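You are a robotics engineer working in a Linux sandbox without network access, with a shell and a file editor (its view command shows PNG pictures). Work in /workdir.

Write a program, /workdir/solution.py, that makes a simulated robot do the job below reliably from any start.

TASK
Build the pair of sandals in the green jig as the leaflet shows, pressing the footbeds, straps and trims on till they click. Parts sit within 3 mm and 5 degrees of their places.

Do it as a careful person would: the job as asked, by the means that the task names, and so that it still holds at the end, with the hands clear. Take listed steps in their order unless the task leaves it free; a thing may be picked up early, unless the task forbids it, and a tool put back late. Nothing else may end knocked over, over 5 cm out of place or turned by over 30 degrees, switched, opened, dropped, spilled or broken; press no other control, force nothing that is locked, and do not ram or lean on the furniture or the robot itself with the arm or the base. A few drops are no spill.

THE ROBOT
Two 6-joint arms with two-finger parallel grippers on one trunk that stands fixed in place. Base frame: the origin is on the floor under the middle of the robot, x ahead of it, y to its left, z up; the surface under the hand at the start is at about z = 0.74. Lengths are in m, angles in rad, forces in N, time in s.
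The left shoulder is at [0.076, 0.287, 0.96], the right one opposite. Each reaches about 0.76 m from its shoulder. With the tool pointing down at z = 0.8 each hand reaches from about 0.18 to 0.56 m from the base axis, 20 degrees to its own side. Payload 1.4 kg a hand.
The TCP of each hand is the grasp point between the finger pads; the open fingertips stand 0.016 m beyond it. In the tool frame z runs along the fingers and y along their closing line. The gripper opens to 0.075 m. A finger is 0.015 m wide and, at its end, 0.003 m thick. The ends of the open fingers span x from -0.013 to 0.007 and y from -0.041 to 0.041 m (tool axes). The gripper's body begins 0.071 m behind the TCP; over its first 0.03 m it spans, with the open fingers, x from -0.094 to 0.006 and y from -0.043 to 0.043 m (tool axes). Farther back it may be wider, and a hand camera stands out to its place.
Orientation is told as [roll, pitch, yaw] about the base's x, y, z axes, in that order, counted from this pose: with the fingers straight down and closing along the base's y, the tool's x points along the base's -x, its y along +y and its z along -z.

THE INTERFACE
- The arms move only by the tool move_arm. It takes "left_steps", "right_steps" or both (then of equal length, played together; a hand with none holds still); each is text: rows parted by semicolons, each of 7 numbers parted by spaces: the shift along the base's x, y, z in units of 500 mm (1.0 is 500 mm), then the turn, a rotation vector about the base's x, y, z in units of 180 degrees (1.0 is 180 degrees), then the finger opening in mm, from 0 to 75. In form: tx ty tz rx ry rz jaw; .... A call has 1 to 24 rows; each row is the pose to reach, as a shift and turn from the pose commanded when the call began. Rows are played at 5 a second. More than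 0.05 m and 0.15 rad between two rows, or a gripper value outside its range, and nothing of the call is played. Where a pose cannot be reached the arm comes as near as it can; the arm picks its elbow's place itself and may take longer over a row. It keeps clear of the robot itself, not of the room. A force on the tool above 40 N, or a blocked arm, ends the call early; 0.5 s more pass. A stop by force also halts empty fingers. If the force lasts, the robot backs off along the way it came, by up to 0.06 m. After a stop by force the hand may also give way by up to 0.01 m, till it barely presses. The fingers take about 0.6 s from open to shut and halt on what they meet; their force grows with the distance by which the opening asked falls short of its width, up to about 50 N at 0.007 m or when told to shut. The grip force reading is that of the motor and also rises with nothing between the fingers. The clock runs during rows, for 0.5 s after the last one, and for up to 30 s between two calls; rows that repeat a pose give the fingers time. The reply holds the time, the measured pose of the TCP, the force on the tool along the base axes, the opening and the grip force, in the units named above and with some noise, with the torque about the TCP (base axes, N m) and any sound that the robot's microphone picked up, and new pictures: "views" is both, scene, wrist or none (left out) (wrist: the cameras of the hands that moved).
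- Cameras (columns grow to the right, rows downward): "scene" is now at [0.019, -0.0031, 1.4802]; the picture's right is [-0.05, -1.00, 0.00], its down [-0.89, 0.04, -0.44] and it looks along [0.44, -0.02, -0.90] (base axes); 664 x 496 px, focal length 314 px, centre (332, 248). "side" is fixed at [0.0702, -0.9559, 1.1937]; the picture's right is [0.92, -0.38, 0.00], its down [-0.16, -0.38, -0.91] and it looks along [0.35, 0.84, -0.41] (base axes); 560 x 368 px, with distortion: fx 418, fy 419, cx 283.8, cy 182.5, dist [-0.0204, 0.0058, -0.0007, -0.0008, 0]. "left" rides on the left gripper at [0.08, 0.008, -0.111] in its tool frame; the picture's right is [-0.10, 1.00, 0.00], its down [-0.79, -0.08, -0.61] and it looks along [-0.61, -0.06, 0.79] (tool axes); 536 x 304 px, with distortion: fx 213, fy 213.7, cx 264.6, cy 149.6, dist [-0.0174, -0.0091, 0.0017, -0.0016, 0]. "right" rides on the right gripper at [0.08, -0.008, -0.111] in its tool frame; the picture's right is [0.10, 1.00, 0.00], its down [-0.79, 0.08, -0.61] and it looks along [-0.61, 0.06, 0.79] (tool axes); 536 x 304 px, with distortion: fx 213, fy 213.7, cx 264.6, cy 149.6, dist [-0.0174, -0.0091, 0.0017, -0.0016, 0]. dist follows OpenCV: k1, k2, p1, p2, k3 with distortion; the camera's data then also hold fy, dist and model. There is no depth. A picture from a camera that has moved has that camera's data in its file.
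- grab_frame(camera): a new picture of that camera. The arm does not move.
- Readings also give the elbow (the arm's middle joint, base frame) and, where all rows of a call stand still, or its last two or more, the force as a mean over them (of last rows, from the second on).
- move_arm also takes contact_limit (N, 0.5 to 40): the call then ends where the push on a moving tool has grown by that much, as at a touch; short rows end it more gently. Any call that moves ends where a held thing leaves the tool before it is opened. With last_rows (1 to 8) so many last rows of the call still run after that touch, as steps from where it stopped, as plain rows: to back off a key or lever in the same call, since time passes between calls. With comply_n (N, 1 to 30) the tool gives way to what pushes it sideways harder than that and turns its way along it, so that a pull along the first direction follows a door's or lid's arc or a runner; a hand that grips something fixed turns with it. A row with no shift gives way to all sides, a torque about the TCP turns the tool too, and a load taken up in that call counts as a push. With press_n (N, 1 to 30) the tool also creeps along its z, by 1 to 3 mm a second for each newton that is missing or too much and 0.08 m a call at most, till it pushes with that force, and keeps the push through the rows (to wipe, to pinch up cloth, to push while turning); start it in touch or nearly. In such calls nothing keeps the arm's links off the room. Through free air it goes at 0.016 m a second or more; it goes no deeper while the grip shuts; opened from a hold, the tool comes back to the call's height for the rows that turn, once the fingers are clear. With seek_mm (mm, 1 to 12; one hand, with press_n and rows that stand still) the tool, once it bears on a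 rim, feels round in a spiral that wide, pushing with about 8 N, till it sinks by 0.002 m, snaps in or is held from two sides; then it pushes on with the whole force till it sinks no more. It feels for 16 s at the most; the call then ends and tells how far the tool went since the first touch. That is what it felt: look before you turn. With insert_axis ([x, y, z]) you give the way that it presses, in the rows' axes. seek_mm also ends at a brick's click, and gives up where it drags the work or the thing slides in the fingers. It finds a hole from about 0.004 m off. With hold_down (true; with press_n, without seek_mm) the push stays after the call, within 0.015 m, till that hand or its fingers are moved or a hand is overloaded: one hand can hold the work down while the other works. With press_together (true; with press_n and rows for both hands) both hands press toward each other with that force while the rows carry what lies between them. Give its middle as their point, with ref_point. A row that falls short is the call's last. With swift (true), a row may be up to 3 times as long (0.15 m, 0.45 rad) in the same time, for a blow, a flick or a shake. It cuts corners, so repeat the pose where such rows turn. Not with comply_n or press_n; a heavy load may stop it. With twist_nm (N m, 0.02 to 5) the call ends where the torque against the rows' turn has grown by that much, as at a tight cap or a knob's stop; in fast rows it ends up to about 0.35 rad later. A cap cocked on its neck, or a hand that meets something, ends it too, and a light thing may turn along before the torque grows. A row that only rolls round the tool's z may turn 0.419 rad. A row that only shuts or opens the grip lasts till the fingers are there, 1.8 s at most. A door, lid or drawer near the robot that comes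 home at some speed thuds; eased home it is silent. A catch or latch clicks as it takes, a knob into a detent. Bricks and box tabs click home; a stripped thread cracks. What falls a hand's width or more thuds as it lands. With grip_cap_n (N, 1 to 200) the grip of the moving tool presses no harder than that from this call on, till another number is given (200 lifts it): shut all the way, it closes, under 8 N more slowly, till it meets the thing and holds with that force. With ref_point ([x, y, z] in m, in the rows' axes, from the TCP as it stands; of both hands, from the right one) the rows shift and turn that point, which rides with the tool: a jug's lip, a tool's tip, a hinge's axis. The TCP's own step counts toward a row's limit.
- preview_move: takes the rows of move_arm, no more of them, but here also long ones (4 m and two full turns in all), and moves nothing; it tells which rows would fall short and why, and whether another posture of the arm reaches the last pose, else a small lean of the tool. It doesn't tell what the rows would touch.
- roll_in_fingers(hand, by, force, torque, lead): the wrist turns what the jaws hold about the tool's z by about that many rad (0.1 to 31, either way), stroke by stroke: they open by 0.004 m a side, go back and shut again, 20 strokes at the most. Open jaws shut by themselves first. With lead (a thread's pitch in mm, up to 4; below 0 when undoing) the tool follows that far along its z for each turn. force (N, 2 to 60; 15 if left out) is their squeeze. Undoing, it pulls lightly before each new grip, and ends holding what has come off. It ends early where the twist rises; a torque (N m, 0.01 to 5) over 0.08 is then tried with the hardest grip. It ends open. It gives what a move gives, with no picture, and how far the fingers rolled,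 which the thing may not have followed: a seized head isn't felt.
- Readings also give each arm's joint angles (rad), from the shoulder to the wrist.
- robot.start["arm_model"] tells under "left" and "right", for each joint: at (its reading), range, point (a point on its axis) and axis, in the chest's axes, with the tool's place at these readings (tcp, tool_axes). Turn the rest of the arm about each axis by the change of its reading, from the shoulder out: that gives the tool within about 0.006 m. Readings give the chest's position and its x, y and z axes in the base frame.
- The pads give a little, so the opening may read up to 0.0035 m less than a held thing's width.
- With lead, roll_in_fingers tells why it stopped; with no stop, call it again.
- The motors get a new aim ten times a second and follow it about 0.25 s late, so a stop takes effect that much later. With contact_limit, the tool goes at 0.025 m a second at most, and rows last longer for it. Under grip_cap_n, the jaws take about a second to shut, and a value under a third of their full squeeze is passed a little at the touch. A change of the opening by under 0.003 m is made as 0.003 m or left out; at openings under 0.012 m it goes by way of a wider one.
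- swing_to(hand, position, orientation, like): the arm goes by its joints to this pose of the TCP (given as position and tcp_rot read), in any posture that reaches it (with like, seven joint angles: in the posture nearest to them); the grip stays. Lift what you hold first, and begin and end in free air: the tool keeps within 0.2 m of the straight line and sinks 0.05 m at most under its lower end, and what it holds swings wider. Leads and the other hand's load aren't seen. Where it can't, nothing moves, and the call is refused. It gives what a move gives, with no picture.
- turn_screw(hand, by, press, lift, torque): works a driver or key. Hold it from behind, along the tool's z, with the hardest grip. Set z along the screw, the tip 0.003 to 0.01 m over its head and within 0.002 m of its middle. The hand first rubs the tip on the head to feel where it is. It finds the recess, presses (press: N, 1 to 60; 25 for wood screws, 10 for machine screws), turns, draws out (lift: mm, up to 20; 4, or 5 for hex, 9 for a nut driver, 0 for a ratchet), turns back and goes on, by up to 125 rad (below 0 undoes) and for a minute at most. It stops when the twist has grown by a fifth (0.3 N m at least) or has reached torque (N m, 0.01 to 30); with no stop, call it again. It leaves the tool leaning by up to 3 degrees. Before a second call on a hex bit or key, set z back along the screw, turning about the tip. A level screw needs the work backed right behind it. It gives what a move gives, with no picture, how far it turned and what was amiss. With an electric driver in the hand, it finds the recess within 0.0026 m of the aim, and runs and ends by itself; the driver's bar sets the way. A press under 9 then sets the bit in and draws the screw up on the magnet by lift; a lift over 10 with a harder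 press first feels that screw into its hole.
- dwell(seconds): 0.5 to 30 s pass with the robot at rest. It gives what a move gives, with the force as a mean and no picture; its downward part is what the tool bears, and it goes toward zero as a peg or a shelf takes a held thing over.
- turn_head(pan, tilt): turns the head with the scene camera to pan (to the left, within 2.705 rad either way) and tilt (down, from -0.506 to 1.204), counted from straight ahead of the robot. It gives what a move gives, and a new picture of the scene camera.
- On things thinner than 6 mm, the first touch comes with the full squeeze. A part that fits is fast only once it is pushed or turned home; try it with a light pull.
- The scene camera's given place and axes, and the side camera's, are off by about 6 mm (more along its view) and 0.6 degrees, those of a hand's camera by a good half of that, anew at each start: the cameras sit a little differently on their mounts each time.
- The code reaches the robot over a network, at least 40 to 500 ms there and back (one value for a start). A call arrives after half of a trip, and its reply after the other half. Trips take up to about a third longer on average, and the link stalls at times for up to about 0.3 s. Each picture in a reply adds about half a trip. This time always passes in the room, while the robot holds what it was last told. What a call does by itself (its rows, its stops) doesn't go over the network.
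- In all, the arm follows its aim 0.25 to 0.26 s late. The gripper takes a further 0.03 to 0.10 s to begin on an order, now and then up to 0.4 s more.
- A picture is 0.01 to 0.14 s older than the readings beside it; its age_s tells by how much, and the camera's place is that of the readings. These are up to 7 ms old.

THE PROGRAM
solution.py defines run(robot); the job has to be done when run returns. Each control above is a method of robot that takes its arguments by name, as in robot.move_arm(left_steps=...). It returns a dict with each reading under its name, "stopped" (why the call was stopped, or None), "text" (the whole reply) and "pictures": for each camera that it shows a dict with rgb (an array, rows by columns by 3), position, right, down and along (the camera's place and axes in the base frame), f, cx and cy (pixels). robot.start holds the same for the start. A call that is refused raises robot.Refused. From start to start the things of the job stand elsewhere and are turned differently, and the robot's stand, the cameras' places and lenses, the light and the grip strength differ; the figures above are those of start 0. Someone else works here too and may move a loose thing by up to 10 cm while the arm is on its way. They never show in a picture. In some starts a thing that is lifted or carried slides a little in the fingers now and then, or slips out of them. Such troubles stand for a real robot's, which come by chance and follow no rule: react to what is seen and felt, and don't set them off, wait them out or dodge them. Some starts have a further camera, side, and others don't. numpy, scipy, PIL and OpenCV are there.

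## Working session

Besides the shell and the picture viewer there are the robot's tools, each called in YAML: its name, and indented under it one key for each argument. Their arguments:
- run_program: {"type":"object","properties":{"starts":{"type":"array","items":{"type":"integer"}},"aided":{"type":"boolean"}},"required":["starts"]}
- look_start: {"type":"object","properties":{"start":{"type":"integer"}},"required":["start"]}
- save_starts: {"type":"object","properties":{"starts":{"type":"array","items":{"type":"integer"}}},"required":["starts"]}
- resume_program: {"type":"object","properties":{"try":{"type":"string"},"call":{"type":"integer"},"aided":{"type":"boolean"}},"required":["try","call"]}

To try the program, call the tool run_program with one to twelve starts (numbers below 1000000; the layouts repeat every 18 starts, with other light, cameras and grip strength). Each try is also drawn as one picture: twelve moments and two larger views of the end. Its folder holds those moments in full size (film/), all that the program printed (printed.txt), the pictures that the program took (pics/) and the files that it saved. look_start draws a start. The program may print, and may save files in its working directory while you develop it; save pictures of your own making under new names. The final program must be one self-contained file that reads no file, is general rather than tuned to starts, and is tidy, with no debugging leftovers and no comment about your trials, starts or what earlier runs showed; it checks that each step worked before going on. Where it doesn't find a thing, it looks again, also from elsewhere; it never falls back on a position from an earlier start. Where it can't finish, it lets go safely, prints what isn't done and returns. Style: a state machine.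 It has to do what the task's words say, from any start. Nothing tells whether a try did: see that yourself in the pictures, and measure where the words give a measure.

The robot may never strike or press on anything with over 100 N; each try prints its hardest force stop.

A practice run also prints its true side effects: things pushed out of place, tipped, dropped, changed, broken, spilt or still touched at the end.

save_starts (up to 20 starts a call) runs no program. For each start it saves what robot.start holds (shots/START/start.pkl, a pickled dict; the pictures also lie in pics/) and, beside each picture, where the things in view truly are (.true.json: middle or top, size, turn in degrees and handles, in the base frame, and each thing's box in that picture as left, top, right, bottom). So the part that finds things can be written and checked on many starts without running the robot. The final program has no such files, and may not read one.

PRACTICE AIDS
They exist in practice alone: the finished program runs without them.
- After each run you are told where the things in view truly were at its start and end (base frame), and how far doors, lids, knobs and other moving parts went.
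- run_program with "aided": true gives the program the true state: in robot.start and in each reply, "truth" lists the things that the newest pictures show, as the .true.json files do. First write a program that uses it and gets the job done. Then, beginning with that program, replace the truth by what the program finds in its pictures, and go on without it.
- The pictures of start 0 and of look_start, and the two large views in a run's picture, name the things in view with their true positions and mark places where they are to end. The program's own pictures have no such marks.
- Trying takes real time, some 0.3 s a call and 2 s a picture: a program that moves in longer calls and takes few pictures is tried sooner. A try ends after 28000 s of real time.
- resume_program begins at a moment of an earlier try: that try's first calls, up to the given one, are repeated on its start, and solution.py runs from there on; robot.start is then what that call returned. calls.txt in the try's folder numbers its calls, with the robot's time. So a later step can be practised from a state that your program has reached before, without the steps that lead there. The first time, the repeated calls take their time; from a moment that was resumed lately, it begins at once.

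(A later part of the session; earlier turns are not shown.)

```bash
cd /workdir && wc -l src/*.py && cat mk.sh && cat ed.py && cat src/d_parts.py
```

```text
    92 src/a_geometry.py
    70 src/b_kinematics.py
   111 src/c_mesh.py
   150 src/d_parts.py
   279 src/e_vision.py
   188 src/f_finder.py
   297 src/g_arm.py
   173 src/h_space.py
   280 src/i_plan.py
   248 src/j_world.py
   487 src/k_states.py
  2375 total
#!/bin/bash
# mk.sh ['extra python'] : development build of solution.py
cd /workdir; python3 build.py; (cat core.py x/tap.py; echo "$1") > solution.py; python3 -m pyflakes core.py 2>/dev/null; python3 -c "import solution"
def sub(f,*pairs):
    f='/workdir/'+f;s=open(f).read()
    for a,b in pairs:
        assert s.count(a)==1,(f,a,s.count(a))
        s=s.replace(a,b)
    open(f,'w').write(s)
def cut(f,a,b,new):
    f='/workdir/'+f;s=open(f).read();assert s.count(a)==1,(a,s.count(a));i=s.index(a);j=s.index(b,i+1) if b else len(s)
    open(f,'w').write(s[:i]+new+s[j:])


# ---------------------------------------------------------------- the parts, in mm
# A part's frame: x toward the toe, y to the left, z up from its underside, as it sits in the sandal.

COLOURS = {
    "jig": ((0.55, 0.72, 0.90), (0.25, 0.30, 0.33)),
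    "line": ((1.02, 1.20, 1.55), (1.02, 1.20, 1.55)),
    "brass": ((0.90, 0.85, 0.55), (0.62, 0.52, 0.27)),
    "steel": ((0.80, 0.92, 1.25), (0.45, 0.45, 0.50)),
    "outsole": ((0.34, 0.38, 0.47), (0.18, 0.17, 0.15)),
    "cork": ((0.94, 0.86, 0.75), (0.53, 0.44, 0.32)),
    "footbed": ((0.99, 0.96, 0.94), (0.60, 0.52, 0.43)),
    "hole": ((0.22, 0.17, 0.12), (0.22, 0.17, 0.12)),
    "toe": ((0.74, 0.35, 0.47), (0.53, 0.27, 0.25)),
    "instep": ((1.10, 1.17, 1.35), (0.67, 0.64, 0.59)),
    "ankle": ((0.38, 0.48, 0.80), (0.25, 0.28, 0.38)),
    "petal": ((0.98, 1.12, 1.42), (0.62, 0.62, 0.70)),
    "gripper": ((0.36, 0.40, 0.52), (0.27, 0.27, 0.31)),
}
# What a metal shows, by how steeply the mirrored line of sight rises: bench, bench, walls, ceiling, lamp.
MIRROR_RISES = (-0.6, 0, 0.5, 0.7, 0.97)
MIRRORS = {"steel": ((0.55, 0.52, 0.48), (0.55, 0.56, 0.60), (0.58, 0.65, 0.82), (0.85, 1.0, 1.35), (1.25, 1.5, 2.15)),
           "brass": ((0.55, 0.47, 0.28), (0.62, 0.55, 0.32), (0.75, 0.68, 0.40), (0.80, 0.74, 0.45), (1.05, 1.05, 0.75))}

SOLE = np.array([(118.4, -0.3), (113.1, 13.8), (101.2, 26.6), (80.2, 37.4), (51.9, 42.9), (23.5, 40.1), (-11.6, 32.8),
                 (-47.0, 30.0), (-79.6, 29.1), (-100.9, 23.5), (-112.4, 14.6), (-117.7, -0.3), (-112.5, -14.8),
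                 (-100.7, -24.2), (-79.7, -28.7), (-47.1, -25.0), (-11.4, -24.0), (23.4, -35.8), (51.9, -42.4),
                 (80.6, -41.4), (101.3, -34.1), (113.2, -20.1)])

SOLE_HEIGHTS = {"outsole": 9, "cork": 20, "footbed": 10.8}
PEGS = ((49.8, -0.3), (-84.4, -0.3))
PINS = ((122.8, -0.2), (84.9, 40.3), (84.9, -45.2), (-79.8, 34.5), (-79.8, -34), (-122.4, -0.3))
SANDAL_SPACING = 58.1
PLATE = 8


class Strap(NamedTuple):
    """Where along the sandal it stands, its width, and the middle line of one leg."""
    station: float
    band: float
    tab: float
    wide: float
    shoulder: float
    crown: float


STRAPS = {"toe": Strap(72, 24.1, 30.2, 31, 17.1, 36.2), "instep": Strap(25.9, 26.1, 26.8, 30.4, 25.4, 52.5),
          "ankle": Strap(-51.6, 22.1, 19.7, 30, 34.3, 70.1)}
TAB, WALL, POST = 7.8, 2.6, 4.5
TRIMS = {"flower": "toe", "buckle": "instep", "dome": "ankle"}
KINDS = (*SOLE_HEIGHTS, *STRAPS, *TRIMS)
SYMMETRY = dict(zip(KINDS, (1, 1, 1, 2, 2, 2, 6, 2, 24)))

# Cross sections of a finger: tool z, then inner and outer y beyond the opening, then x of its back and front.
FINGER = np.array([(15.8, 0.15, 2.85, -4.9, 5.7), (2.7, 0.1, 5.15, -16.8, 5.75), (-11.5, 1.05, 7.4, -30.2, 6.05),
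                   (-47.2, 2.75, 22.2, -60.2, 6.2), (-62, 4.2, 22, -62, 6.2)])


def sole_shape(kind, side):
    height = SOLE_HEIGHTS[kind]
    pieces = [prism(SOLE * (1, side), 0, height, kind)]
    if kind == "outsole":
        pieces += [turned_solid([(3.95, height), (3.95, 33.8), (2.85, 35)], (x, side * y), kind, 8) for x, y in PEGS]
    elif kind == "cork":
        pieces += [mark(circle(4.75, (x, side * y)), height, "hole") for x, y in PEGS]
    else:
        for strap, leg in itertools.product(STRAPS.values(), SIDES):
            slot = rectangle(-0.6 - strap.band / 2, 0.6 + strap.band / 2, -2.1, 2.1)
            pieces.append(mark(slot + (strap.station, leg * strap.tab), height, "hole"))
    return Shape(pieces)


def strap_shape(kind):
    _, band, tab, wide, shoulder, crown = STRAPS[kind]
    angles = np.linspace(0, np.pi / 2, 6)
    arch = np.c_[7.6 + (wide - 7.6) * np.cos(angles), shoulder + (crown - shoulder) * np.sin(angles)]
    half = np.vstack([[(tab, 0), (tab, 2), (tab, TAB)], arch])
    line = np.vstack([half, half[::-1] * (-1, 1)])
    taper = np.r_[0.4, np.ones(len(line) - 2), 0.4]
    outer, inner = border(line, taper * WALL / 2), border(line, -taper * WALL / 2)
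    rings = [[(-x, *a), (x, *a), (x, *b), (-x, *b)] for x, a, b in zip(band / 2 - 1 + taper, outer, inner)]
    top = crown + WALL / 2
    return Shape([loft(rings, kind), prism(circle(2.35, corners=8), top, top + POST, "brass")])


def egg(radii, distance, height, angle, material):
    """An ellipsoid at some distance from the z axis."""
    axes = turn(z=angle)[:2, :2]
    return loft([level((circle(1.03 * np.cos(rise), corners=10) * radii[:2] + (distance, 0)) @ axes.T,
                       height + 1.03 * radii[2] * np.sin(rise)) for rise in np.radians([-70, -35, 0, 35, 70])], material)


def trim_shape(kind):
    if kind == "flower":
        petals = [egg((5.5, 4.7, 3.55), 8.5, 5.5, angle, "petal") for angle in np.radians(range(30, 360, 60))]
        return Shape([*petals, prism(circle(7), 0, 5.5, "brass"), egg((3.9, 3.9, 2.2), 0, 7.8, 0, "brass")])
    if kind == "buckle":
        corners = np.array([(1, 1), (-1, 1), (-1, -1), (1, -1)]) * (8.1, 9.8)
        path = np.vstack([circle(4.4, corner)[(3 * k + np.arange(4)) % 12] for k, corner in enumerate(corners)])
        rings = [level(border(path, 2 * np.sin(angle), True), 6.3 - 2 * np.cos(angle)) for angle in np.linspace(0, 2 * np.pi, 9)]
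        return Shape([loft(rings, "brass", False), prism(circle(6.9), 0, 5.1, "brass"),
                      prism(rectangle(-12.5, 12.5, -2.9, 2.9), 5.1, 8.5, "brass")], "brass")
    angles = np.radians([0, 15, 30, 45, 60, 72, 84])
    profile = [(7.6, 0), (7.6, 6.2), *np.c_[7.9 * np.cos(angles), 6.3 + 5.9 * np.sin(angles)]]
    return Shape([turned_solid(profile, (0, 0), "steel", 16)], "steel")


@functools.cache
def shape_of(kind, side):
    return sole_shape(kind, side) if kind in SOLE_HEIGHTS else strap_shape(kind) if kind in STRAPS else trim_shape(kind)


def jig_shape():
    pieces = [prism(rectangle(-134.3, 134.3, -124.2, 124.2), -6.7, 0, "jig")]
    for side in SIDES:
        outline = SOLE + (-0.2, SANDAL_SPACING)
        pieces += [mark(border(outline, 0.5, True) * (1, side), 0.7, "line"),
                   mark(border(outline, -0.4, True) * (1, side), 0.75, "jig")]
        pieces += [turned_solid([(3.7, 0), (3.7, 5.5), (2.65, 7)], (x, (y + SANDAL_SPACING) * side), "brass", 10) for x, y in PINS]
        pieces += [mark(circle(2.8, (122.6 * end, 112.3 * side), 8), 1, "line") for end in SIDES]
    return Shape(pieces)


JIG = jig_shape()
FINGERS = {leg: Shape([loft([level(rectangle(back, front, leg * inner, leg * outer), z)
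                             for z, inner, outer, back, front in FINGER], "gripper")]) for leg in SIDES}


def fingers(tool, opening):
    return [(FINGERS[leg], tool @ shift(y=leg * opening / 2)) for leg in SIDES]


def seat(kind):
    """Where a part belongs, in the frame of its sandal's outsole."""
    if kind in TRIMS:
        return seat(TRIMS[kind]) @ shift(z=(STRAPS[TRIMS[kind]].crown + WALL / 2) * MM)
    if kind in STRAPS:
        return seat("footbed") @ shift(STRAPS[kind].station * MM, 0, (SOLE_HEIGHTS["footbed"] - TAB) * MM)
    return shift(z=sum(SOLE_HEIGHTS[layer] for layer in KINDS[:KINDS.index(kind)]) * MM)


def symmetries(kind):
    return np.array([turn(z=angle) for angle in np.arange(SYMMETRY[kind]) * 2 * np.pi / SYMMETRY[kind]])


def misfit(kind, due, actual):
    """Shift and turn from one pose of a part to the nearest pose that looks like another."""
    return min((to_vector(invert(due) @ actual @ symmetry) for symmetry in symmetries(kind)),
               key=lambda vector: norm(vector[3:]))
```

```bash
cd /workdir && cat src/k_states.py
```

```text
# ---------------------------------------------------------------- the job

HOVER = shift(z=Space.HOVER)
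ENTRIES = {"outsole": 5, "cork": 26, "footbed": 6} | dict.fromkeys(STRAPS, TAB) | dict.fromkeys(TRIMS, POST)
SNAPPING = KINDS[2:]
LEANING, PUSHES = 6, (11, 16, 22, 28, 34)


class Assembly:
    """The state machine. Each state is a method that acts, checks, and returns the next state."""

    PATIENCE = 12

    def __init__(self, robot):
        self.rig = Rig(robot)
        self.pilot, self.arms = Pilot(self.rig), self.rig.arms
        self.place = self.spots = self.unseen = self.arm = self.part = self.side = self.pick = self.step = None
        self.early, self.taboos, self.aim = False, [], np.zeros(2)
        self.setbacks = self.looks = self.pushes = self.snaps = 0

    def run(self):
        state = self.survey
        while state:
            try:
                state = state()
            except (Trouble, self.rig.robot.Refused) as trouble:
                print(f"Setback: {trouble}")
                self.setbacks += 1
                state = None if state == self.finish else self.finish if self.setbacks > self.PATIENCE else self.recover
        self.report()

    @property
    def hold(self):
        return self.pilot.hold

    @property
    def goal(self):
        return self.place.place_of(self.part.kind, self.side)

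    @property
    def snapped(self):
        return self.rig.snaps > self.snaps

    def space(self, without, finished=False):
        """The room for the hands as it is, or as it will be once the straps stand on the sandals."""
        return Space(self.arms, self.place.terrain(without, (*SOLE_HEIGHTS, *STRAPS) if finished else None), self.taboos)

    def planner(self, grasps=None):
        part = self.part
        held = [self.hold.grasp._replace(tool=invert(self.hold.relative), cost=np.inf)] if self.hold else []
        return Planner(self.space([part], self.early), self.place.bench, part, self.goal,
                       grasps or grasps_of(*part.identity) + held)

    def travel(self, arm, tool):
        """Moves one hand far; the other one makes room unless it holds the part."""
        self.pilot.terrain = self.place.terrain()
        if not (self.hold and self.hold.arm is not arm):
            self.pilot.park(self.arms[-arm.side])
        self.pilot.travel(arm, tool)

    def venture(self, arm, tool, height=Space.HOVER):
        """Travels to above a pose; should the step fail there, the next plan prefers another pose."""
        self.taboos.append((arm.side, tool))
        self.travel(arm, shift(z=height) @ tool)

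    # -- getting to know the bench

    def survey(self):
        for arm in self.arms.values():
            arm.find_fingers(self.rig.look(arm))
            self.pilot.park(arm)
        for pan, tilt in ((0.0, 1.0), (0.1, 0.9), (-0.1, 1.1)):
            picture = Picture(self.rig.call("turn_head", pan=pan, tilt=tilt)["pictures"]["scene"])
            jig = find_jig(picture)
            if jig is not None:
                self.place = Workplace(self.arms, picture, jig)
                self.place.observe(picture, tiles(picture))
                return self.calibrate
        raise Trouble("the jig is not to be seen")

    def calibrate(self):
        """Each hand looks at the jig from the postures that tell the most about its arm's errors."""
        calibration = self.place.calibration
        for arm in self.arms.values():
            for view in range(10):
                done = sum(sighting[0] is arm for sighting in calibration.sightings)
                if done == 6:
                    break
                self.pilot.terrain = self.place.terrain()
                marks = apply(self.place.jig, level(circle(0.11, corners=16), 0))
                tools, shown = self.pilot.outlooks(arm, marks, 0.02 if done else 0.045)
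                best = np.argsort(-shown.sum(1))[:40 if done else 1]
                self.travel(arm, max(tools[best], key=lambda tool: calibration.gain(arm, arm.rough_joints(tool))))
                self.place.locate(arm, self.rig.look(arm))
            else:
                raise Trouble(f"the {arm.name} camera does not find the jig")
        self.place.loose = []
        self.place.map_bench(self.overview())
        self.widen_search()
        return self.search

    def overview(self):
        """Parks the arms, and looks over the whole bench with the head."""
        for arm in self.arms.values():
            self.pilot.park(arm)
        picture = Picture(self.rig.robot.grab_frame(camera="scene")["pictures"]["scene"])
        doubt = reframe(invert(self.place.jig) @ picture.pose) @ spread((5, 5, 8), 0.5)
        found = hunt(picture, self.place.work(), self.place.jig, doubt, 0.6, tries=10)
        if found.support > 0.4:
            picture.pose = self.place.jig @ invert(found.pose) @ picture.pose
        self.place.observe(picture, tiles(picture))
        return picture

    def widen_search(self, lost=None):
        """Weighs each spot of the bench by how likely an unseen part lies there."""
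        self.spots = Terrain.grid()[64:300:8, 100:620:8].reshape(-1, 3)
        x, y = apply(invert(self.place.jig), self.spots)[:, :2].T
        self.unseen = np.where((abs(y) < 0.62) & (x > -0.27) & (x < 0.2), np.where(x < -0.03, 1, 0.2), 0)
        self.unseen[(abs(x) < 0.13) & (abs(y) < 0.12)] = 0
        self.unseen *= np.where(abs(y) < 0.45, 1, 0.3)
        if lost is not None:
            self.unseen = self.unseen * 0.1 + np.exp(-(norm(self.spots - lost) / 0.1) ** 2)
        self.looks = 0

    def search(self):
        """Looks with the hands' cameras where nothing has been seen closely, till all parts are known."""
        if not self.place.missing() or self.looks >= 12:
            return self.choose
        self.looks += 1
        self.pilot.terrain = self.place.terrain()
        options = []
        for arm in self.arms.values():
            tools, shown = self.pilot.outlooks(arm, self.spots, 0.03)
            gains = shown @ self.unseen * (1 if arm.side in self.pilot.parked else 1.5)
            options.append((gains.max(), arm, tools[gains.argmax()], shown[gains.argmax()]))
        _, arm, tool, shown = max(options, key=lambda option: option[0])
        arm.jaw = WIDEST
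        self.travel(arm, tool)
        picture = self.rig.look(arm).without(arm.fingers)
        self.place.observe(picture, tiles(picture), self.place.missing())
        self.unseen[shown] *= 0.1
        return self.search

    # -- fetching a part

    def choose(self):
        """Takes the next step of the leaflet, with the part and the sandal that are easiest."""
        kinds = [kind for kind in KINDS if any(kind not in built for built in self.place.built.values())]
        if not kinds:
            return self.finish
        for self.part, self.side, self.early, way in self.options(kinds[0]):
            self.pick = way(self.planner())
            if self.pick:
                self.arm = self.pick.arm
                return self.approach
        self.overview()
        self.widen_search()
        raise Trouble(f"no {kinds[0]} is found within reach")

    def options(self, kind):
        """What may be done next, the most pressing first: part, sandal, whether it is too early, and the way to plan."""
        due = [(part, side) for part in self.place.loose if part.kind == kind or {part.kind, kind} <= set(TRIMS)
               for side in self.place.sides_for(part)]
        due.sort(key=lambda option: (not self.place.on_jig(option[0]), KINDS.index(option[0].kind),
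                                     option[0] is not self.part, option[1] != getattr(self.arm, "side", 1)))
        if kind not in TRIMS:
            later = self.space(self.place.loose, finished=True)
            for part in self.place.loose:
                if part.kind in TRIMS and not np.isfinite(later.takings(part.pose, grasps_of(*part.identity))).any():
                    yield part, self.place.sides_for(part)[0], True, lambda plan: plan.early_pick(self.space([plan.part]))
        yield from ((part, side, False, Planner.best_pick) for part, side in due)
        yield from ((part, side, False, Planner.best_drag) for part, side in due if kind in ("cork", "footbed"))

    def approach(self):
        """Hovers over the part, and makes sure that it lies there as thought."""
        arm, expected, grasp = self.arm, self.part, self.pick.grasp
        arm.jaw = grasp.opening
        self.venture(arm, expected.pose @ grasp.tool)
        picture = self.rig.look(arm).without(arm.fingers)
        found = [part for part in self.place.observe(picture, expected.centre[None, :2])
                 if part.identity == expected.identity and part.overlaps(expected)]
        if not found:
            self.lose(expected.centre)
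            self.place.observe(picture, tiles(picture), [expected.identity])
            raise Trouble(f"the {expected.kind} is not where it was seen")
        self.part = found[0]
        change = misfit(expected.kind, expected.pose, self.part.pose)
        if norm(change[:3]) > 0.008 or norm(change[3:]) > 6 * DEG:
            self.taboos.pop()
            return self.choose
        self.part.pose = expected.pose @ from_vector(change)
        small = self.part.kind in TRIMS and not self.place.on_jig(self.part)
        return self.drag if self.pick.slide else self.take_trim if small else self.take

    def lose(self, where):
        self.place.forget(self.part)
        self.pilot.hold = None
        self.widen_search(where)

    def drag(self):
        """Draws a part nearer with the fingertips on its top."""
        arm, tool = self.arm, self.part.pose @ self.pick.grasp.tool
        self.rig.steer(arm, shift(z=6 * MM) @ tool, 3 * MM, 3 * MM)
        self.rig.stroke(arm, tool, np.linspace(0, self.pick.slide, 20), LEANING)
        way = offset(tool, arm.tool)
        self.rig.glide(arm, HOVER @ arm.tool, 0.015)
        self.part.pose = shift(*way[:2]) @ self.part.pose
        self.setbacks += 1
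        return self.choose

    def take(self):
        arm, part, grasp = self.arm, self.part, self.pick.grasp
        self.rig.steer(arm, shift(z=0.018) @ part.pose @ grasp.tool, across=2 * MM, upright=4 * MM)
        lying = self.find_lying(part.pose, (2, 2, 1), (0.5, 0.5, 2))
        self.rig.glide(arm, lying @ grasp.tool, 0.006, free=False)
        self.rig.nudge(arm, lying @ grasp.tool)
        self.close(arm, grasp, lying)
        return self.lift

    def take_trim(self):
        """A trim's distance from the camera is only known while it lies on the bench, which is felt first."""
        arm, part, grasp = self.arm, self.part, self.pick.grasp
        self.rig.steer(arm, shift(z=0.014) @ part.pose @ grasp.tool, across=2 * MM, upright=4 * MM)
        lying = self.find_lying(part.pose, (3, 3, 0.1), (0.1, 0.1, 3))
        self.rig.feel_bench(arm, lying @ grasp.tool)
        lying = self.find_lying(lying, (4, 4, 0.1), (0.1, 0.1, 3))
        self.rig.glide(arm, shift(z=5 * MM) @ lying @ grasp.tool, free=False)
        self.rig.glide(arm, lying @ grasp.tool, 0.003, free=False)
        self.rig.nudge(arm, lying @ grasp.tool)
        self.close(arm, grasp, lying)
        squared = part.kind == "buckle" and not grasp.fitting_cost
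        yaw = heading(arm.tool @ invert(grasp.tool) if squared else lying)
        lying = self.find_lying(shift(*self.hold.pose[:2, 3], TABLE) @ turn(z=yaw), (1.5, 1.5, 0.1), (0.1, 0.1, 0.5 if squared else 2))
        self.hold.taken = self.hold.relative = invert(arm.tool) @ lying
        return self.lift

    def find_lying(self, placement, shifts, turns):
        """The part's pose, as the hand sees it from close by."""
        found = fit([self.rig.look(self.arm)], [(self.part.shape, SAME)], placement, upright_spread(placement, shifts, turns),
                    self.arm.fingers + self.place.work(self.place.jig), shaded=True)
        return found.pose if found.support > CLEAR[self.part.kind] else placement

    def close(self, arm, grasp, placement):
        """Shuts the fingers on the part, gently at first, as they draw it to their middle."""
        relative = invert(arm.tool) @ placement
        self.rig.grip(arm, 0, 10)
        self.rig.grip(arm, 0)
        self.place.forget(self.part)
        self.pilot.hold = Hold(arm, self.part, grasp, shift(y=-(relative @ grasp.tool)[1, 3]) @ relative)

    def lift(self):
        self.rig.glide(self.hold.arm, HOVER @ self.hold.arm.tool, 0.015)
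        return self.inspect

    def inspect(self):
        """Finds how the part sits in the fingers, and plans the way on from there."""
        hold = self.hold
        if not hold.firm or not hold.find(self.rig.look(hold.arm)):
            self.put_aside()
            raise Trouble(f"the {hold.kind} is not held as it should be")
        self.step = self.planner().next_step(hold.arm.side, self.early or hold.spent)
        if self.step is None:
            self.put_aside()
            raise Trouble(f"there is no way to go on with the {hold.kind}")
        self.pushes, self.snaps = 0, self.rig.snaps
        return {"fit": self.bring, "rest": self.rest, "pass": self.hand_over}[self.step.action]

    def put_aside(self):
        """Sets whatever is between the fingers down on a bare spot, and lets go."""
        arm, hold = self.hold.arm, self.hold
        tool = self.planner().last_resort(arm, hold.pose) if arm.opening > 0.6 * MM else None
        if tool is not None:
            self.travel(arm, HOVER @ tool)
            self.rig.glide(arm, tool, 0.01, free=False)
        self.lose(hold.pose[:3, 3])
        self.let_go(arm, hold.grasp.opening)

    def let_go(self, arm, opening):
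        self.rig.grip(arm, opening)
        self.pilot.hold = None
        self.rig.glide(arm, HOVER @ arm.tool, 0.01)

    # -- changing the grasp

    def rest(self):
        hold, spot = self.hold, self.step.pose
        self.venture(hold.arm, spot @ invert(hold.relative))
        hold.find(self.rig.look(hold.arm))
        self.rig.glide(hold.arm, shift(z=0.01) @ spot @ invert(hold.relative))
        self.rig.glide(hold.arm, shift(z=-3 * MM) @ spot @ invert(hold.relative), 0.005, free=False)
        self.let_go(hold.arm, hold.grasp.opening)
        self.part = Part(self.part.kind, self.part.side, spot, self.part.score, 2 * MM)
        self.place.loose.append(self.part)
        return self.choose

    def hand_over(self):
        hold, grasp = self.hold, self.step.grasp
        giver, taker = hold.arm, self.arms[-hold.arm.side]
        self.venture(giver, self.step.pose @ invert(hold.relative), 0)
        hold.find(self.rig.look(giver))
        taker.jaw = grasp.opening
        self.venture(taker, hold.pose @ grasp.tool @ shift(z=-Space.HOVER), 0)
        offered = [(hold.shape, SAME), *fingers(invert(hold.relative), giver.opening)]
        seen = hunt(self.rig.look(taker), offered, hold.pose, spread(4, 2), 0.6, taker.fingers, 10)
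        if seen.support < 0.3:
            raise Trouble(f"the {taker.name} hand does not see the {self.part.kind} in the other one")
        self.rig.steer(taker, seen.pose @ grasp.tool @ shift(z=-0.025), 2 * MM, 3 * MM)
        seen = fit([self.rig.look(taker)], offered, seen.pose, spread(1.5, 1), taker.fingers, shaded=True)
        self.rig.steer(taker, seen.pose @ grasp.tool, 1.5 * MM, 1.5 * MM, pace=0.008)
        self.close(taker, grasp, seen.pose)
        self.arm = taker
        if not self.hold.firm:
            self.pilot.hold = hold
            self.rig.grip(taker, grasp.opening)
            self.rig.glide(taker, taker.tool @ shift(z=-Space.HOVER), 0.01)
            raise Trouble(f"the {taker.name} hand has missed the {self.part.kind}")
        self.rig.grip(giver, hold.grasp.opening)
        self.rig.glide(giver, giver.tool @ shift(z=-Space.HOVER), 0.012)
        self.pilot.park(giver)
        return self.inspect

    # -- building it in

    @property
    def target(self):
        """The part's place, turned as the plan has it."""
        return min(self.goal @ symmetries(self.part.kind), key=lambda place: abs(place - self.step.pose)[:3, :3].sum())

    def over(self, height):
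        """The tool's pose that holds the part this many mm over the point aimed at."""
        return self.target @ shift(*self.aim, height * MM) @ invert(self.hold.relative)

    def measure(self):
        """Finds hand, sandal and held part in one picture; returns how the part stands to its place."""
        hold = self.hold
        picture = self.rig.look(hold.arm)
        self.place.locate(hold.arm, picture, [(hold.shape, hold.relative)])
        if self.place.built[self.side]:
            self.place.find_sandal(picture, self.side, [hold.body, *hold.arm.fingers])
        hold.find(picture, self.place.work(self.place.jig))
        return invert(self.target) @ hold.pose

    def bring(self):
        arm, entry = self.hold.arm, ENTRIES[self.part.kind]
        self.aim = self.hold.best_aim()
        self.venture(arm, self.over(0), (entry + 35) * MM)
        self.rig.steer(arm, self.over(entry + 14), 3 * MM, 4 * MM)
        self.measure()
        return self.align

    def align(self):
        hold, entry = self.hold, ENTRIES[self.part.kind]
        self.rig.steer(hold.arm, self.over(entry + 7), 1.5 * MM, 2.5 * MM)
        self.measure()
        if hold.spent or not hold.firm:
            self.rig.glide(hold.arm, self.over(entry + 35))
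            raise Trouble(f"the {hold.kind} does not go into its place in this grasp")
        self.rig.steer(hold.arm, self.over(entry + 3), 0.8 * MM, 2 * MM)
        return self.insert

    def insert(self):
        """Lets the part straight down; where it stands on a rim, a light push may still slip it in."""
        hold, entry = self.hold, ENTRIES[self.part.kind]
        self.rig.glide(hold.arm, self.over(entry - 6), 0.002, free=False)
        if (invert(self.target) @ hold.pose)[2, 3] > (entry - 4) * MM:
            self.rig.bear_down(hold.arm, self.over(0), 4)
        if not self.entered():
            return self.withdraw
        if hold.kind in SNAPPING:
            return self.press
        self.rig.glide(hold.arm, self.over(-4), 0.004, free=False)
        return self.release

    def entered(self):
        """Whether the held part has gone in, with all of its underside."""
        if self.snapped:
            return True
        standing, points = self.measure(), self.hold.shape.points
        highest = apply(standing, points[points[:, 2] < 0.5 * MM])[:, 2].max()
        return norm(standing[:2, 3]) < 5 * MM and highest < min(0.75 * ENTRIES[self.part.kind], 23) * MM

    def withdraw(self):
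        hold = self.hold
        hold.misses.append((invert(self.target) @ hold.pose)[:2, 3])
        self.rig.glide(hold.arm, self.over(ENTRIES[hold.kind] + 10), 0.005, free=False)
        self.aim = hold.best_aim()
        return self.align

    def push_home(self, arm, tool):
        """Pushes in short strokes, harder each time, till the part snaps in, the hand slips or the arm can do no more."""
        try:
            self.rig.bear_down(arm, tool, LEANING)
            start = arm.tool
            for force in PUSHES:
                if not self.snapped and norm(offset(start, arm.tool)[:3]) < 6 * MM:
                    self.rig.bear_down(arm, tool, force, LEANING)
            self.rig.bear_down(arm, tool, 1)
        except Trouble:
            self.rig.take_stock(arm)

    def press(self):
        self.push_home(self.hold.arm, self.over(0))
        return self.release if self.entered() else self.withdraw

    def release(self):
        hold = self.hold
        self.part = Part(*self.part.identity, hold.pose, 1, 1 * MM)
        self.place.loose.append(self.part)
        self.let_go(hold.arm, hold.grasp.loosened)
        return self.verify

    def find_in_place(self):
        """Finds the part that has been let go on its sandal; returns whether it did."""
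        arm, part = self.arm, self.part
        picture = self.rig.look(arm)
        self.place.locate(arm, picture, [(part.shape, invert(arm.tool) @ self.goal)])
        found = hunt(picture, [(part.shape, SAME)], self.goal, spread(2, 2), 0.7,
                     arm.fingers + self.place.work(self.place.jig), 8, shaded=True)
        part.pose = found.pose
        return found.support > CLEAR[part.kind]

    def verify(self):
        """Looks whether the part sits in its place; one that has not snapped in is pushed again."""
        part, seen = self.part, self.find_in_place()
        miss = misfit(part.kind, self.goal, part.pose)
        beside = norm(miss[:2]) > (5 if part.kind == "cork" else 2.5) * MM
        if not self.snapped and (not seen or beside or miss[2] > 4 * MM or norm(miss[3:5]) > 4 * DEG):
            if not seen:
                self.lose(part.centre)
            raise Trouble(f"the {part.kind} does not sit in its place")
        if part.kind in SNAPPING and not self.snapped:
            return self.push
        if part.kind == "outsole":
            self.place.outsoles[self.side] = self.place.outsoles[self.side] @ from_vector(miss * (1, 1, 0, 0, 0, 1))
        self.place.forget(part)
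        self.place.built[self.side].append(part.kind)
        self.setbacks, self.taboos = 0, []
        return self.search

    def push(self):
        """Pushes a part home with the fingertips, in the posture in which an arm is strongest."""
        pick = self.planner(touches_of(*self.part.identity)).best_push()
        self.pushes += 1
        if not pick or self.pushes > 2:
            raise Trouble(f"the {self.part.kind} has not snapped in")
        self.arm = arm = pick.arm
        arm.jaw = pick.grasp.opening
        self.venture(arm, self.goal @ pick.grasp.tool)
        self.rig.steer(arm, shift(z=0.018) @ self.goal @ pick.grasp.tool, 2 * MM, 3 * MM)
        tool = (self.part.pose if self.find_in_place() else self.goal) @ pick.grasp.tool
        self.rig.steer(arm, shift(z=5 * MM) @ tool, 0.8 * MM, 2.5 * MM)
        self.rig.glide(arm, shift(z=-5 * MM) @ tool, 0.003, free=False)
        self.push_home(arm, tool)
        self.let_go(arm, arm.jaw)
        return self.verify

    # -- trouble, and the end

    def recover(self):
        for arm in self.arms.values():
            if arm.adrift:
                self.rig.take_stock(arm)
                self.rig.glide(arm, shift(z=0.03) @ arm.tool, 0.01, free=False)
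        if self.place is None:
            return self.survey
        if self.unseen is None:
            return self.calibrate
        return self.inspect if self.hold else self.search

    def finish(self):
        if self.hold:
            self.put_aside()
        if self.place:
            self.pilot.terrain = self.place.terrain()
        for arm in self.arms.values():
            self.pilot.park(arm)

    def report(self):
        left = [f"{NAMES[side]} {kind}" for kind in KINDS for side in SIDES
                if not self.place or kind not in self.place.built[side]]
        print("Not built in: " + ", ".join(left) if left else "Both sandals are built.")


def run(robot):
    Assembly(robot).run()
```

```bash
cd /workdir && cat src/g_arm.py
```

```text
# ---------------------------------------------------------------- where the hands truly are

WIDEST = 0.075
BACKLASH = 0.003
# Of each joint: its offset, its give under load (rad per N m) and its lag behind the last motion.
USUAL_ERRORS = np.array([[0, 0, 0, 0, 0, 0], [0, 0.7, 0.5, 9, 12, 7.5], [-2, 0, 0, 0, -1, -1]]) / 1000
ERROR_SPREADS = np.array([[20, 15, 15, 40, 40, 40], [0.01, 1, 1.5, 4, 4, 3], [1, 0.3, 0.3, 0.5, 1, 1]]) / 1000
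# The same for how far the readings trail the command, and how much that scatters from move to move.
USUAL_LAGS = np.array([[0, 0, 0, 0, 0, 0], [0, 0, 0, 0, 0, 0], [2.2, 7, 5, 3, 0.8, 3]]) / 1000
LAG_SPREADS = np.array([[5, 6, 6, 6, 6, 6], [0, 1.5, 2, 5, 5, 5], [1, 3, 3, 2, 1, 1.5]]) / 1000
LAG_SCATTER = np.array([1, 2, 3.5, 2.5, 1, 1]) / 1000


def box(x0, x1, y0, y1, z0, z1):
    return np.array(list(itertools.product((x0, x1), (y0, y1), (z0, z1)))) * MM


class Arm:
    """One arm: its readings, what it was last told, and the errors that lie between readings and truth."""

    def __init__(self, side, reply):
        self.side, self.name = side, NAMES[side]
        self.errors, self.base, self.local = USUAL_ERRORS, np.eye(4), np.eye(4)
        self.joints, self.slack, self.load = None, np.zeros(6), np.zeros(6)
        self.read(reply)
        self.aim, self.jaw, self.adrift = self.joints, min(self.opening, WIDEST), False
        self.lags, self.lag_covariance = USUAL_LAGS, LAG_SPREADS.T[:, None] ** 2 * np.eye(3)
        self.learnt_at = self.joints
        self.given_mount = invert(chain(side, self.joints)[0]) @ Picture(reply["pictures"][self.name]).pose
        self.fingertips = Estimate(invert(self.given_mount), reframe(self.given_mount) @ spread((2.2, 2.2, 4.5), 0.2))
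        self.mount = self.given_mount

    def read(self, reply):
        rotation = pose(Rotation.from_euler("xyz", reply[self.name + "_tcp_rot"]).as_matrix())
        self.follow(shift(*reply[self.name + "_position"]) @ rotation @ DOWNWARD)
        self.opening = reply[self.name + "_grip_width"]
        self.force = np.array(reply[self.name + "_contact_force"])

    def follow(self, reading):
        joints = solve(self.side, reading)
        if self.joints is not None:
            self.slack = np.clip(self.slack + (joints - self.joints) / BACKLASH, -1, 1)
        self.joints = joints

    def causes(self, joints):
        slack = np.clip(self.slack + (joints - self.joints) / BACKLASH, -1, 1)
        return np.array([np.ones(6), weight_torques(self.side, joints) + self.load, slack])

    @property
    def tool(self):
        joints = self.joints + (self.errors * self.causes(self.joints)).sum(0)
        return self.local @ self.base @ chain(self.side, joints)[0]

    @property
    def fingers(self):
        return fingers(self.tool, self.opening)

    def joints_for(self, tool):
        """The readings at which the tool truly has this pose."""
        true = solve(self.side, invert(self.local @ self.base) @ tool)
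        joints = true - (self.errors * self.causes(self.joints)).sum(0)
        return true - (self.errors * self.causes(joints)).sum(0)

    def rough_joints(self, tools):
        """The same for many poses, without the errors that depend on load."""
        return solve(self.side, invert(self.base) @ tools) - self.errors[0]

    def aim_for(self, joints):
        return joints + (self.lags * self.causes(joints)).sum(0)

    def torques(self, joints, force):
        """What an upward force on the fingertips does about each joint."""
        return torques(self.side, joints, apply(chain(self.side, joints)[0], (0, 0, 0.008)), (0, 0, force))

    def pushing_aim(self, joints, slack, force):
        """The command that makes the hand push straight down in this posture."""
        lag = (self.lags * [np.ones(6), weight_torques(self.side, joints), slack]).sum(0)
        return joints + lag - self.torques(joints, force) / STIFFNESS

    def balls(self, joints):
        """The links and the hand in one or many postures."""
        tools = self.base @ chain(self.side, joints + self.errors[0])[0]
        return np.concatenate([link_balls(self.side, joints), carry(tools, hand_balls(self.jaw or self.opening))], -2)

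    def learn_lag(self):
        """A Kalman step for each joint, after a move through free air."""
        causes = self.causes(self.joints).T
        self.lag_covariance[:, 0, 0] += (min(0.3 + 2 * abs(self.joints - self.learnt_at).max(), 1.2) * LAG_SCATTER) ** 2
        self.learnt_at = self.joints
        pull = np.einsum("jab,jb->ja", self.lag_covariance, causes)
        gain = pull / ((pull * causes).sum(1) + LAG_SCATTER ** 2)[:, None]
        miss = np.clip(self.aim - self.aim_for(self.joints), -0.02, 0.02)
        self.lags = self.lags + (gain * miss[:, None]).T
        self.lag_covariance = self.lag_covariance - gain[:, :, None] * pull[:, None]

    def picture(self, reply):
        picture = Picture(reply["pictures"][self.name])
        self.follow(picture.pose @ invert(self.given_mount))
        picture.pose = self.tool @ self.mount
        width = 500 * self.opening + 27
        picture.block(apply(self.tool, box(-94, 8, -width, width, -56, -110)), 2)
        picture.block(apply(self.tool, box(-94, 8, -45, 45, -66, -130)), 2)
        return picture

    def find_fingers(self, picture):
        """Measures how the camera sits on the hand, from the fingers' outlines."""
        found = fit([picture], fingers(np.eye(4), self.opening), picture.pose @ self.fingertips.pose,
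                    self.fingertips.doubt)
        if found.support > 0.6:
            self.fingertips = Estimate(invert(picture.pose) @ found.pose, found.doubt, found.support)
            self.mount = invert(self.fingertips.pose)
        self.view = picture.without(fingers(picture.pose @ self.fingertips.pose, self.opening))


class Calibration:
    """Finds the arms' errors and the jig's pose from all that the hands' cameras have seen of the jig.

    The unknowns: six of the jig and the trunk, then for each arm its joints' errors, its camera and its base.
    """

    JIG_DOUBT = spread((15, 15, 0), (0, 0, 2))[:, [0, 1, 5]]
    TRUNK_DOUBT = reframe(shift(z=LINKS[0, 2])) @ spread((0, 0, 4), (0.5, 1.2, 0))[:, 2:5]
    OWN = {1: slice(6, 36), -1: slice(36, 66)}

    def __init__(self, arms, jig):
        self.arms, self.first_guess, self.jig = arms, jig, jig
        self.sightings = []
        self.state, self.covariance = np.zeros(66), np.eye(66)

    @staticmethod
    def base_doubt(arm):
        return reframe(shift(*LINKS[0] * (1, arm.side, 1))) @ spread(2, 0.25)

    def predict(self, arm, joints, causes):
        """The jig as the camera should see it, how that depends on the unknowns, and its scatter."""
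        joints = joints + (arm.errors * causes).sum(0)
        tool = arm.base @ chain(arm.side, joints)[0]
        at_base, at_tool = reframe(invert(self.jig) @ arm.base), reframe(invert(self.jig) @ tool)
        motions = at_base @ screws(arm.side, joints)
        slopes = np.zeros((6, len(self.state)))
        slopes[:, :6] = np.c_[self.JIG_DOUBT, -at_base @ self.TRUNK_DOUBT]
        slopes[:, self.OWN[arm.side]] = np.hstack([*(-motions * (causes * ERROR_SPREADS)[:, None]),
                                                   at_tool @ arm.fingertips.doubt, -at_base @ self.base_doubt(arm)])
        scatter = np.c_[motions * (0.0008, 0.0003, 0.0003, 0.0005, 0.0006, 0.0006), at_tool @ spread(0.25, 0.08)]
        return invert(tool @ arm.mount) @ self.jig, slopes, scatter @ scatter.T

    def doubt(self, arm):
        """How unsure the jig's pose is from where the camera stands now."""
        _, slopes, scatter = self.predict(arm, arm.joints, arm.causes(arm.joints))
        return np.linalg.cholesky(slopes @ self.covariance @ slopes.T + scatter)

    def gain(self, arm, joints):
        """How much a look from this posture would tell."""
        _, slopes, scatter = self.predict(arm, joints, arm.causes(joints))
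        noise = scatter + spread(0.5, 0.2) ** 2
        return np.linalg.slogdet(slopes @ self.covariance @ slopes.T + noise)[1] - np.linalg.slogdet(noise)[1]

    def add(self, arm, picture, found):
        self.sightings.append((arm, arm.joints, arm.causes(arm.joints), invert(picture.pose) @ found.pose,
                               found.doubt @ found.doubt.T))
        for _ in range(2 if len(self.sightings) < 12 else 1):
            self.improve()

    def improve(self):
        information, pull = np.eye(len(self.state)), -self.state
        for arm, joints, causes, seen, noise in self.sightings:
            due, slopes, scatter = self.predict(arm, joints, causes)
            miss = to_vector(invert(due) @ seen)
            weights = np.linalg.inv(noise + scatter)
            if len(self.sightings) > 12:
                weights /= 1 + miss @ weights @ miss / 40
            information += slopes.T @ weights @ slopes
            pull = pull + slopes.T @ weights @ miss
        self.covariance = np.linalg.inv(information)
        self.state = self.state + self.covariance @ pull
        self.jig = self.first_guess @ from_vector(self.JIG_DOUBT @ self.state[:3])
        for arm in self.arms:
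            errors, camera, base = np.split(self.state[self.OWN[arm.side]], (18, 24))
            arm.errors = USUAL_ERRORS + errors.reshape(3, 6) * ERROR_SPREADS
            arm.mount = invert(arm.fingertips.pose @ from_vector(arm.fingertips.doubt @ camera))
            arm.base = from_vector(self.TRUNK_DOUBT @ self.state[3:6] + self.base_doubt(arm) @ base)


# ---------------------------------------------------------------- moving

class Rig:
    """The robot's controls, told in true poses."""

    def __init__(self, robot):
        self.robot = robot
        self.arms = {side: Arm(side, robot.start) for side in SIDES}
        self.snaps = 0

    def call(self, control, **arguments):
        reply = getattr(self.robot, control)(**arguments)
        for arm in self.arms.values():
            arm.read(reply)
        self.snaps += reply["text"].count("snap")
        return reply

    def play(self, arm, postures, **options):
        """Sends postures as rows."""
        for batch in np.array_split(postures, (len(postures) + 23) // 24):
            start, *tools = chain(arm.side, [arm.aim, *batch])[0]
            rows = [[*offset(start, tool) / np.repeat((0.5, np.pi), 3), arm.jaw / MM] for tool in tools]
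            text = "; ".join(" ".join(f"{value:.6f}" for value in row) for row in rows)
            reply = self.call("move_arm", **{arm.name + "_steps": text}, **options)
            arm.aim = batch[-1]
            if reply["stopped"] or "commanded pose" in reply["text"]:
                arm.adrift = True
                raise Trouble(f"the {arm.name} arm was stopped: {reply['stopped'] or 'it is held back'}")

    def sweep(self, arm, aims, pace=0.04):
        """Goes through these commands, by the joints, in rows of at most `pace`."""
        postures = [arm.aim]
        for aim in aims:
            tools = chain(arm.side, np.linspace(postures[-1], aim, 21))[0]
            steps = np.array([offset(a, b) for a, b in zip(tools, tools[1:])])
            count = 20 * max(norm(steps[:, :3]).max() / pace, norm(steps[:, 3:]).max() / 0.135)
            postures += list(np.linspace(postures[-1], aim, int(count) + 2)[1:])
        self.play(arm, postures[1:])

    def arrive(self, arm):
        """Checks a move through free air, and learns from it."""
        if abs(arm.aim - arm.aim_for(arm.joints)).max() > 0.05:
            arm.adrift = True
            raise Trouble(f"the {arm.name} arm fell short of its aim")
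        arm.learn_lag()

    def glide(self, arm, tool, pace=0.02, free=True):
        """Goes to a pose in a straight line."""
        arm.load = np.zeros(6)
        start = arm.tool
        way = offset(start, tool)
        shares = np.linspace(0, 1, int(max(norm(way[:3]) / 0.02, norm(way[3:]) / 0.1)) + 2)[1:]
        self.sweep(arm, [arm.aim_for(arm.joints_for(displaced(start, way * share))) for share in shares], pace)
        if free:
            self.arrive(arm)

    def steer(self, arm, tool, across=1 * MM, upright=2 * MM, tries=3, pace=0.02):
        """Glides to a pose, and corrects till it is near enough."""
        for _ in range(tries):
            self.glide(arm, tool, pace)
            miss = offset(arm.tool, tool)
            if norm(miss[:2]) < across and abs(miss[2]) < upright:
                break

    def nudge(self, arm, tool):
        """Corrects a hand that may be touching the bench, where it is beside a pose or too high."""
        for _ in range(2):
            miss = offset(arm.tool, tool)
            if norm(miss[:2]) > 1.8 * MM or miss[2] < -1 * MM:
                self.sweep(arm, [arm.aim + arm.joints_for(tool) - arm.joints])

    def grip(self, arm, opening, force=200):
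        arm.jaw = min(opening, WIDEST)
        self.play(arm, [arm.aim] * 3, grip_cap_n=force)

    def bear_down(self, arm, tool, *forces):
        """Pushes straight down with each force in turn on what the hand rests on, keeping the hand over this pose."""
        tool, aims = shift(z=arm.tool[2, 3] - tool[2, 3]) @ tool, []
        for force in forces:
            arm.load = arm.torques(arm.joints, force)
            aims.append(arm.pushing_aim(arm.joints_for(tool), np.zeros(6), force))
        self.sweep(arm, aims, 0.016)

    def stroke(self, arm, tool, points, force):
        """Leans on the work at a pose, and goes through points (x + yj) around it."""
        slack, before, aims = arm.slack, arm.joints, []
        for row, point in enumerate([0, 0, 0, *points]):
            joints = arm.joints_for(shift(point.real, point.imag) @ tool)
            slack, before = np.clip(slack + (joints - before) / BACKLASH, -1, 1), joints
            aims.append(arm.pushing_aim(joints, slack, force * min(row / 2, 1)))
        self.play(arm, aims)

    def feel_bench(self, arm, tool):
        """Sets the hand's height right by a light touch of the fingertips on the bench below a pose."""
        self.glide(arm, shift(z=6 * MM) @ tool)
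        self.glide(arm, shift(z=-6 * MM) @ tool, 0.004, free=False)
        self.bear_down(arm, tool, 3)
        lowest = min(apply(placement, shape.points)[:, 2].min() for shape, placement in arm.fingers)
        arm.local = shift(z=np.clip(TABLE - lowest, -6 * MM, 6 * MM)) @ arm.local

    def take_stock(self, arm):
        """Sets the command anew, where a stop has left it unknown."""
        arm.load = np.zeros(6)
        reading = chain(arm.side, arm.aim_for(arm.joints))[0]
        angles = Rotation.from_matrix((reading @ DOWNWARD)[:3, :3]).as_euler("xyz")
        arm.aim, arm.adrift = arm.aim_for(arm.joints), False
        self.call("swing_to", hand=arm.name, position=reading[:3, 3].tolist(), orientation=angles.tolist())

    def look(self, arm):
        reply = self.robot.grab_frame(camera=arm.name)
        self.snaps += reply["text"].count("snap")
        return arm.picture(reply)
```

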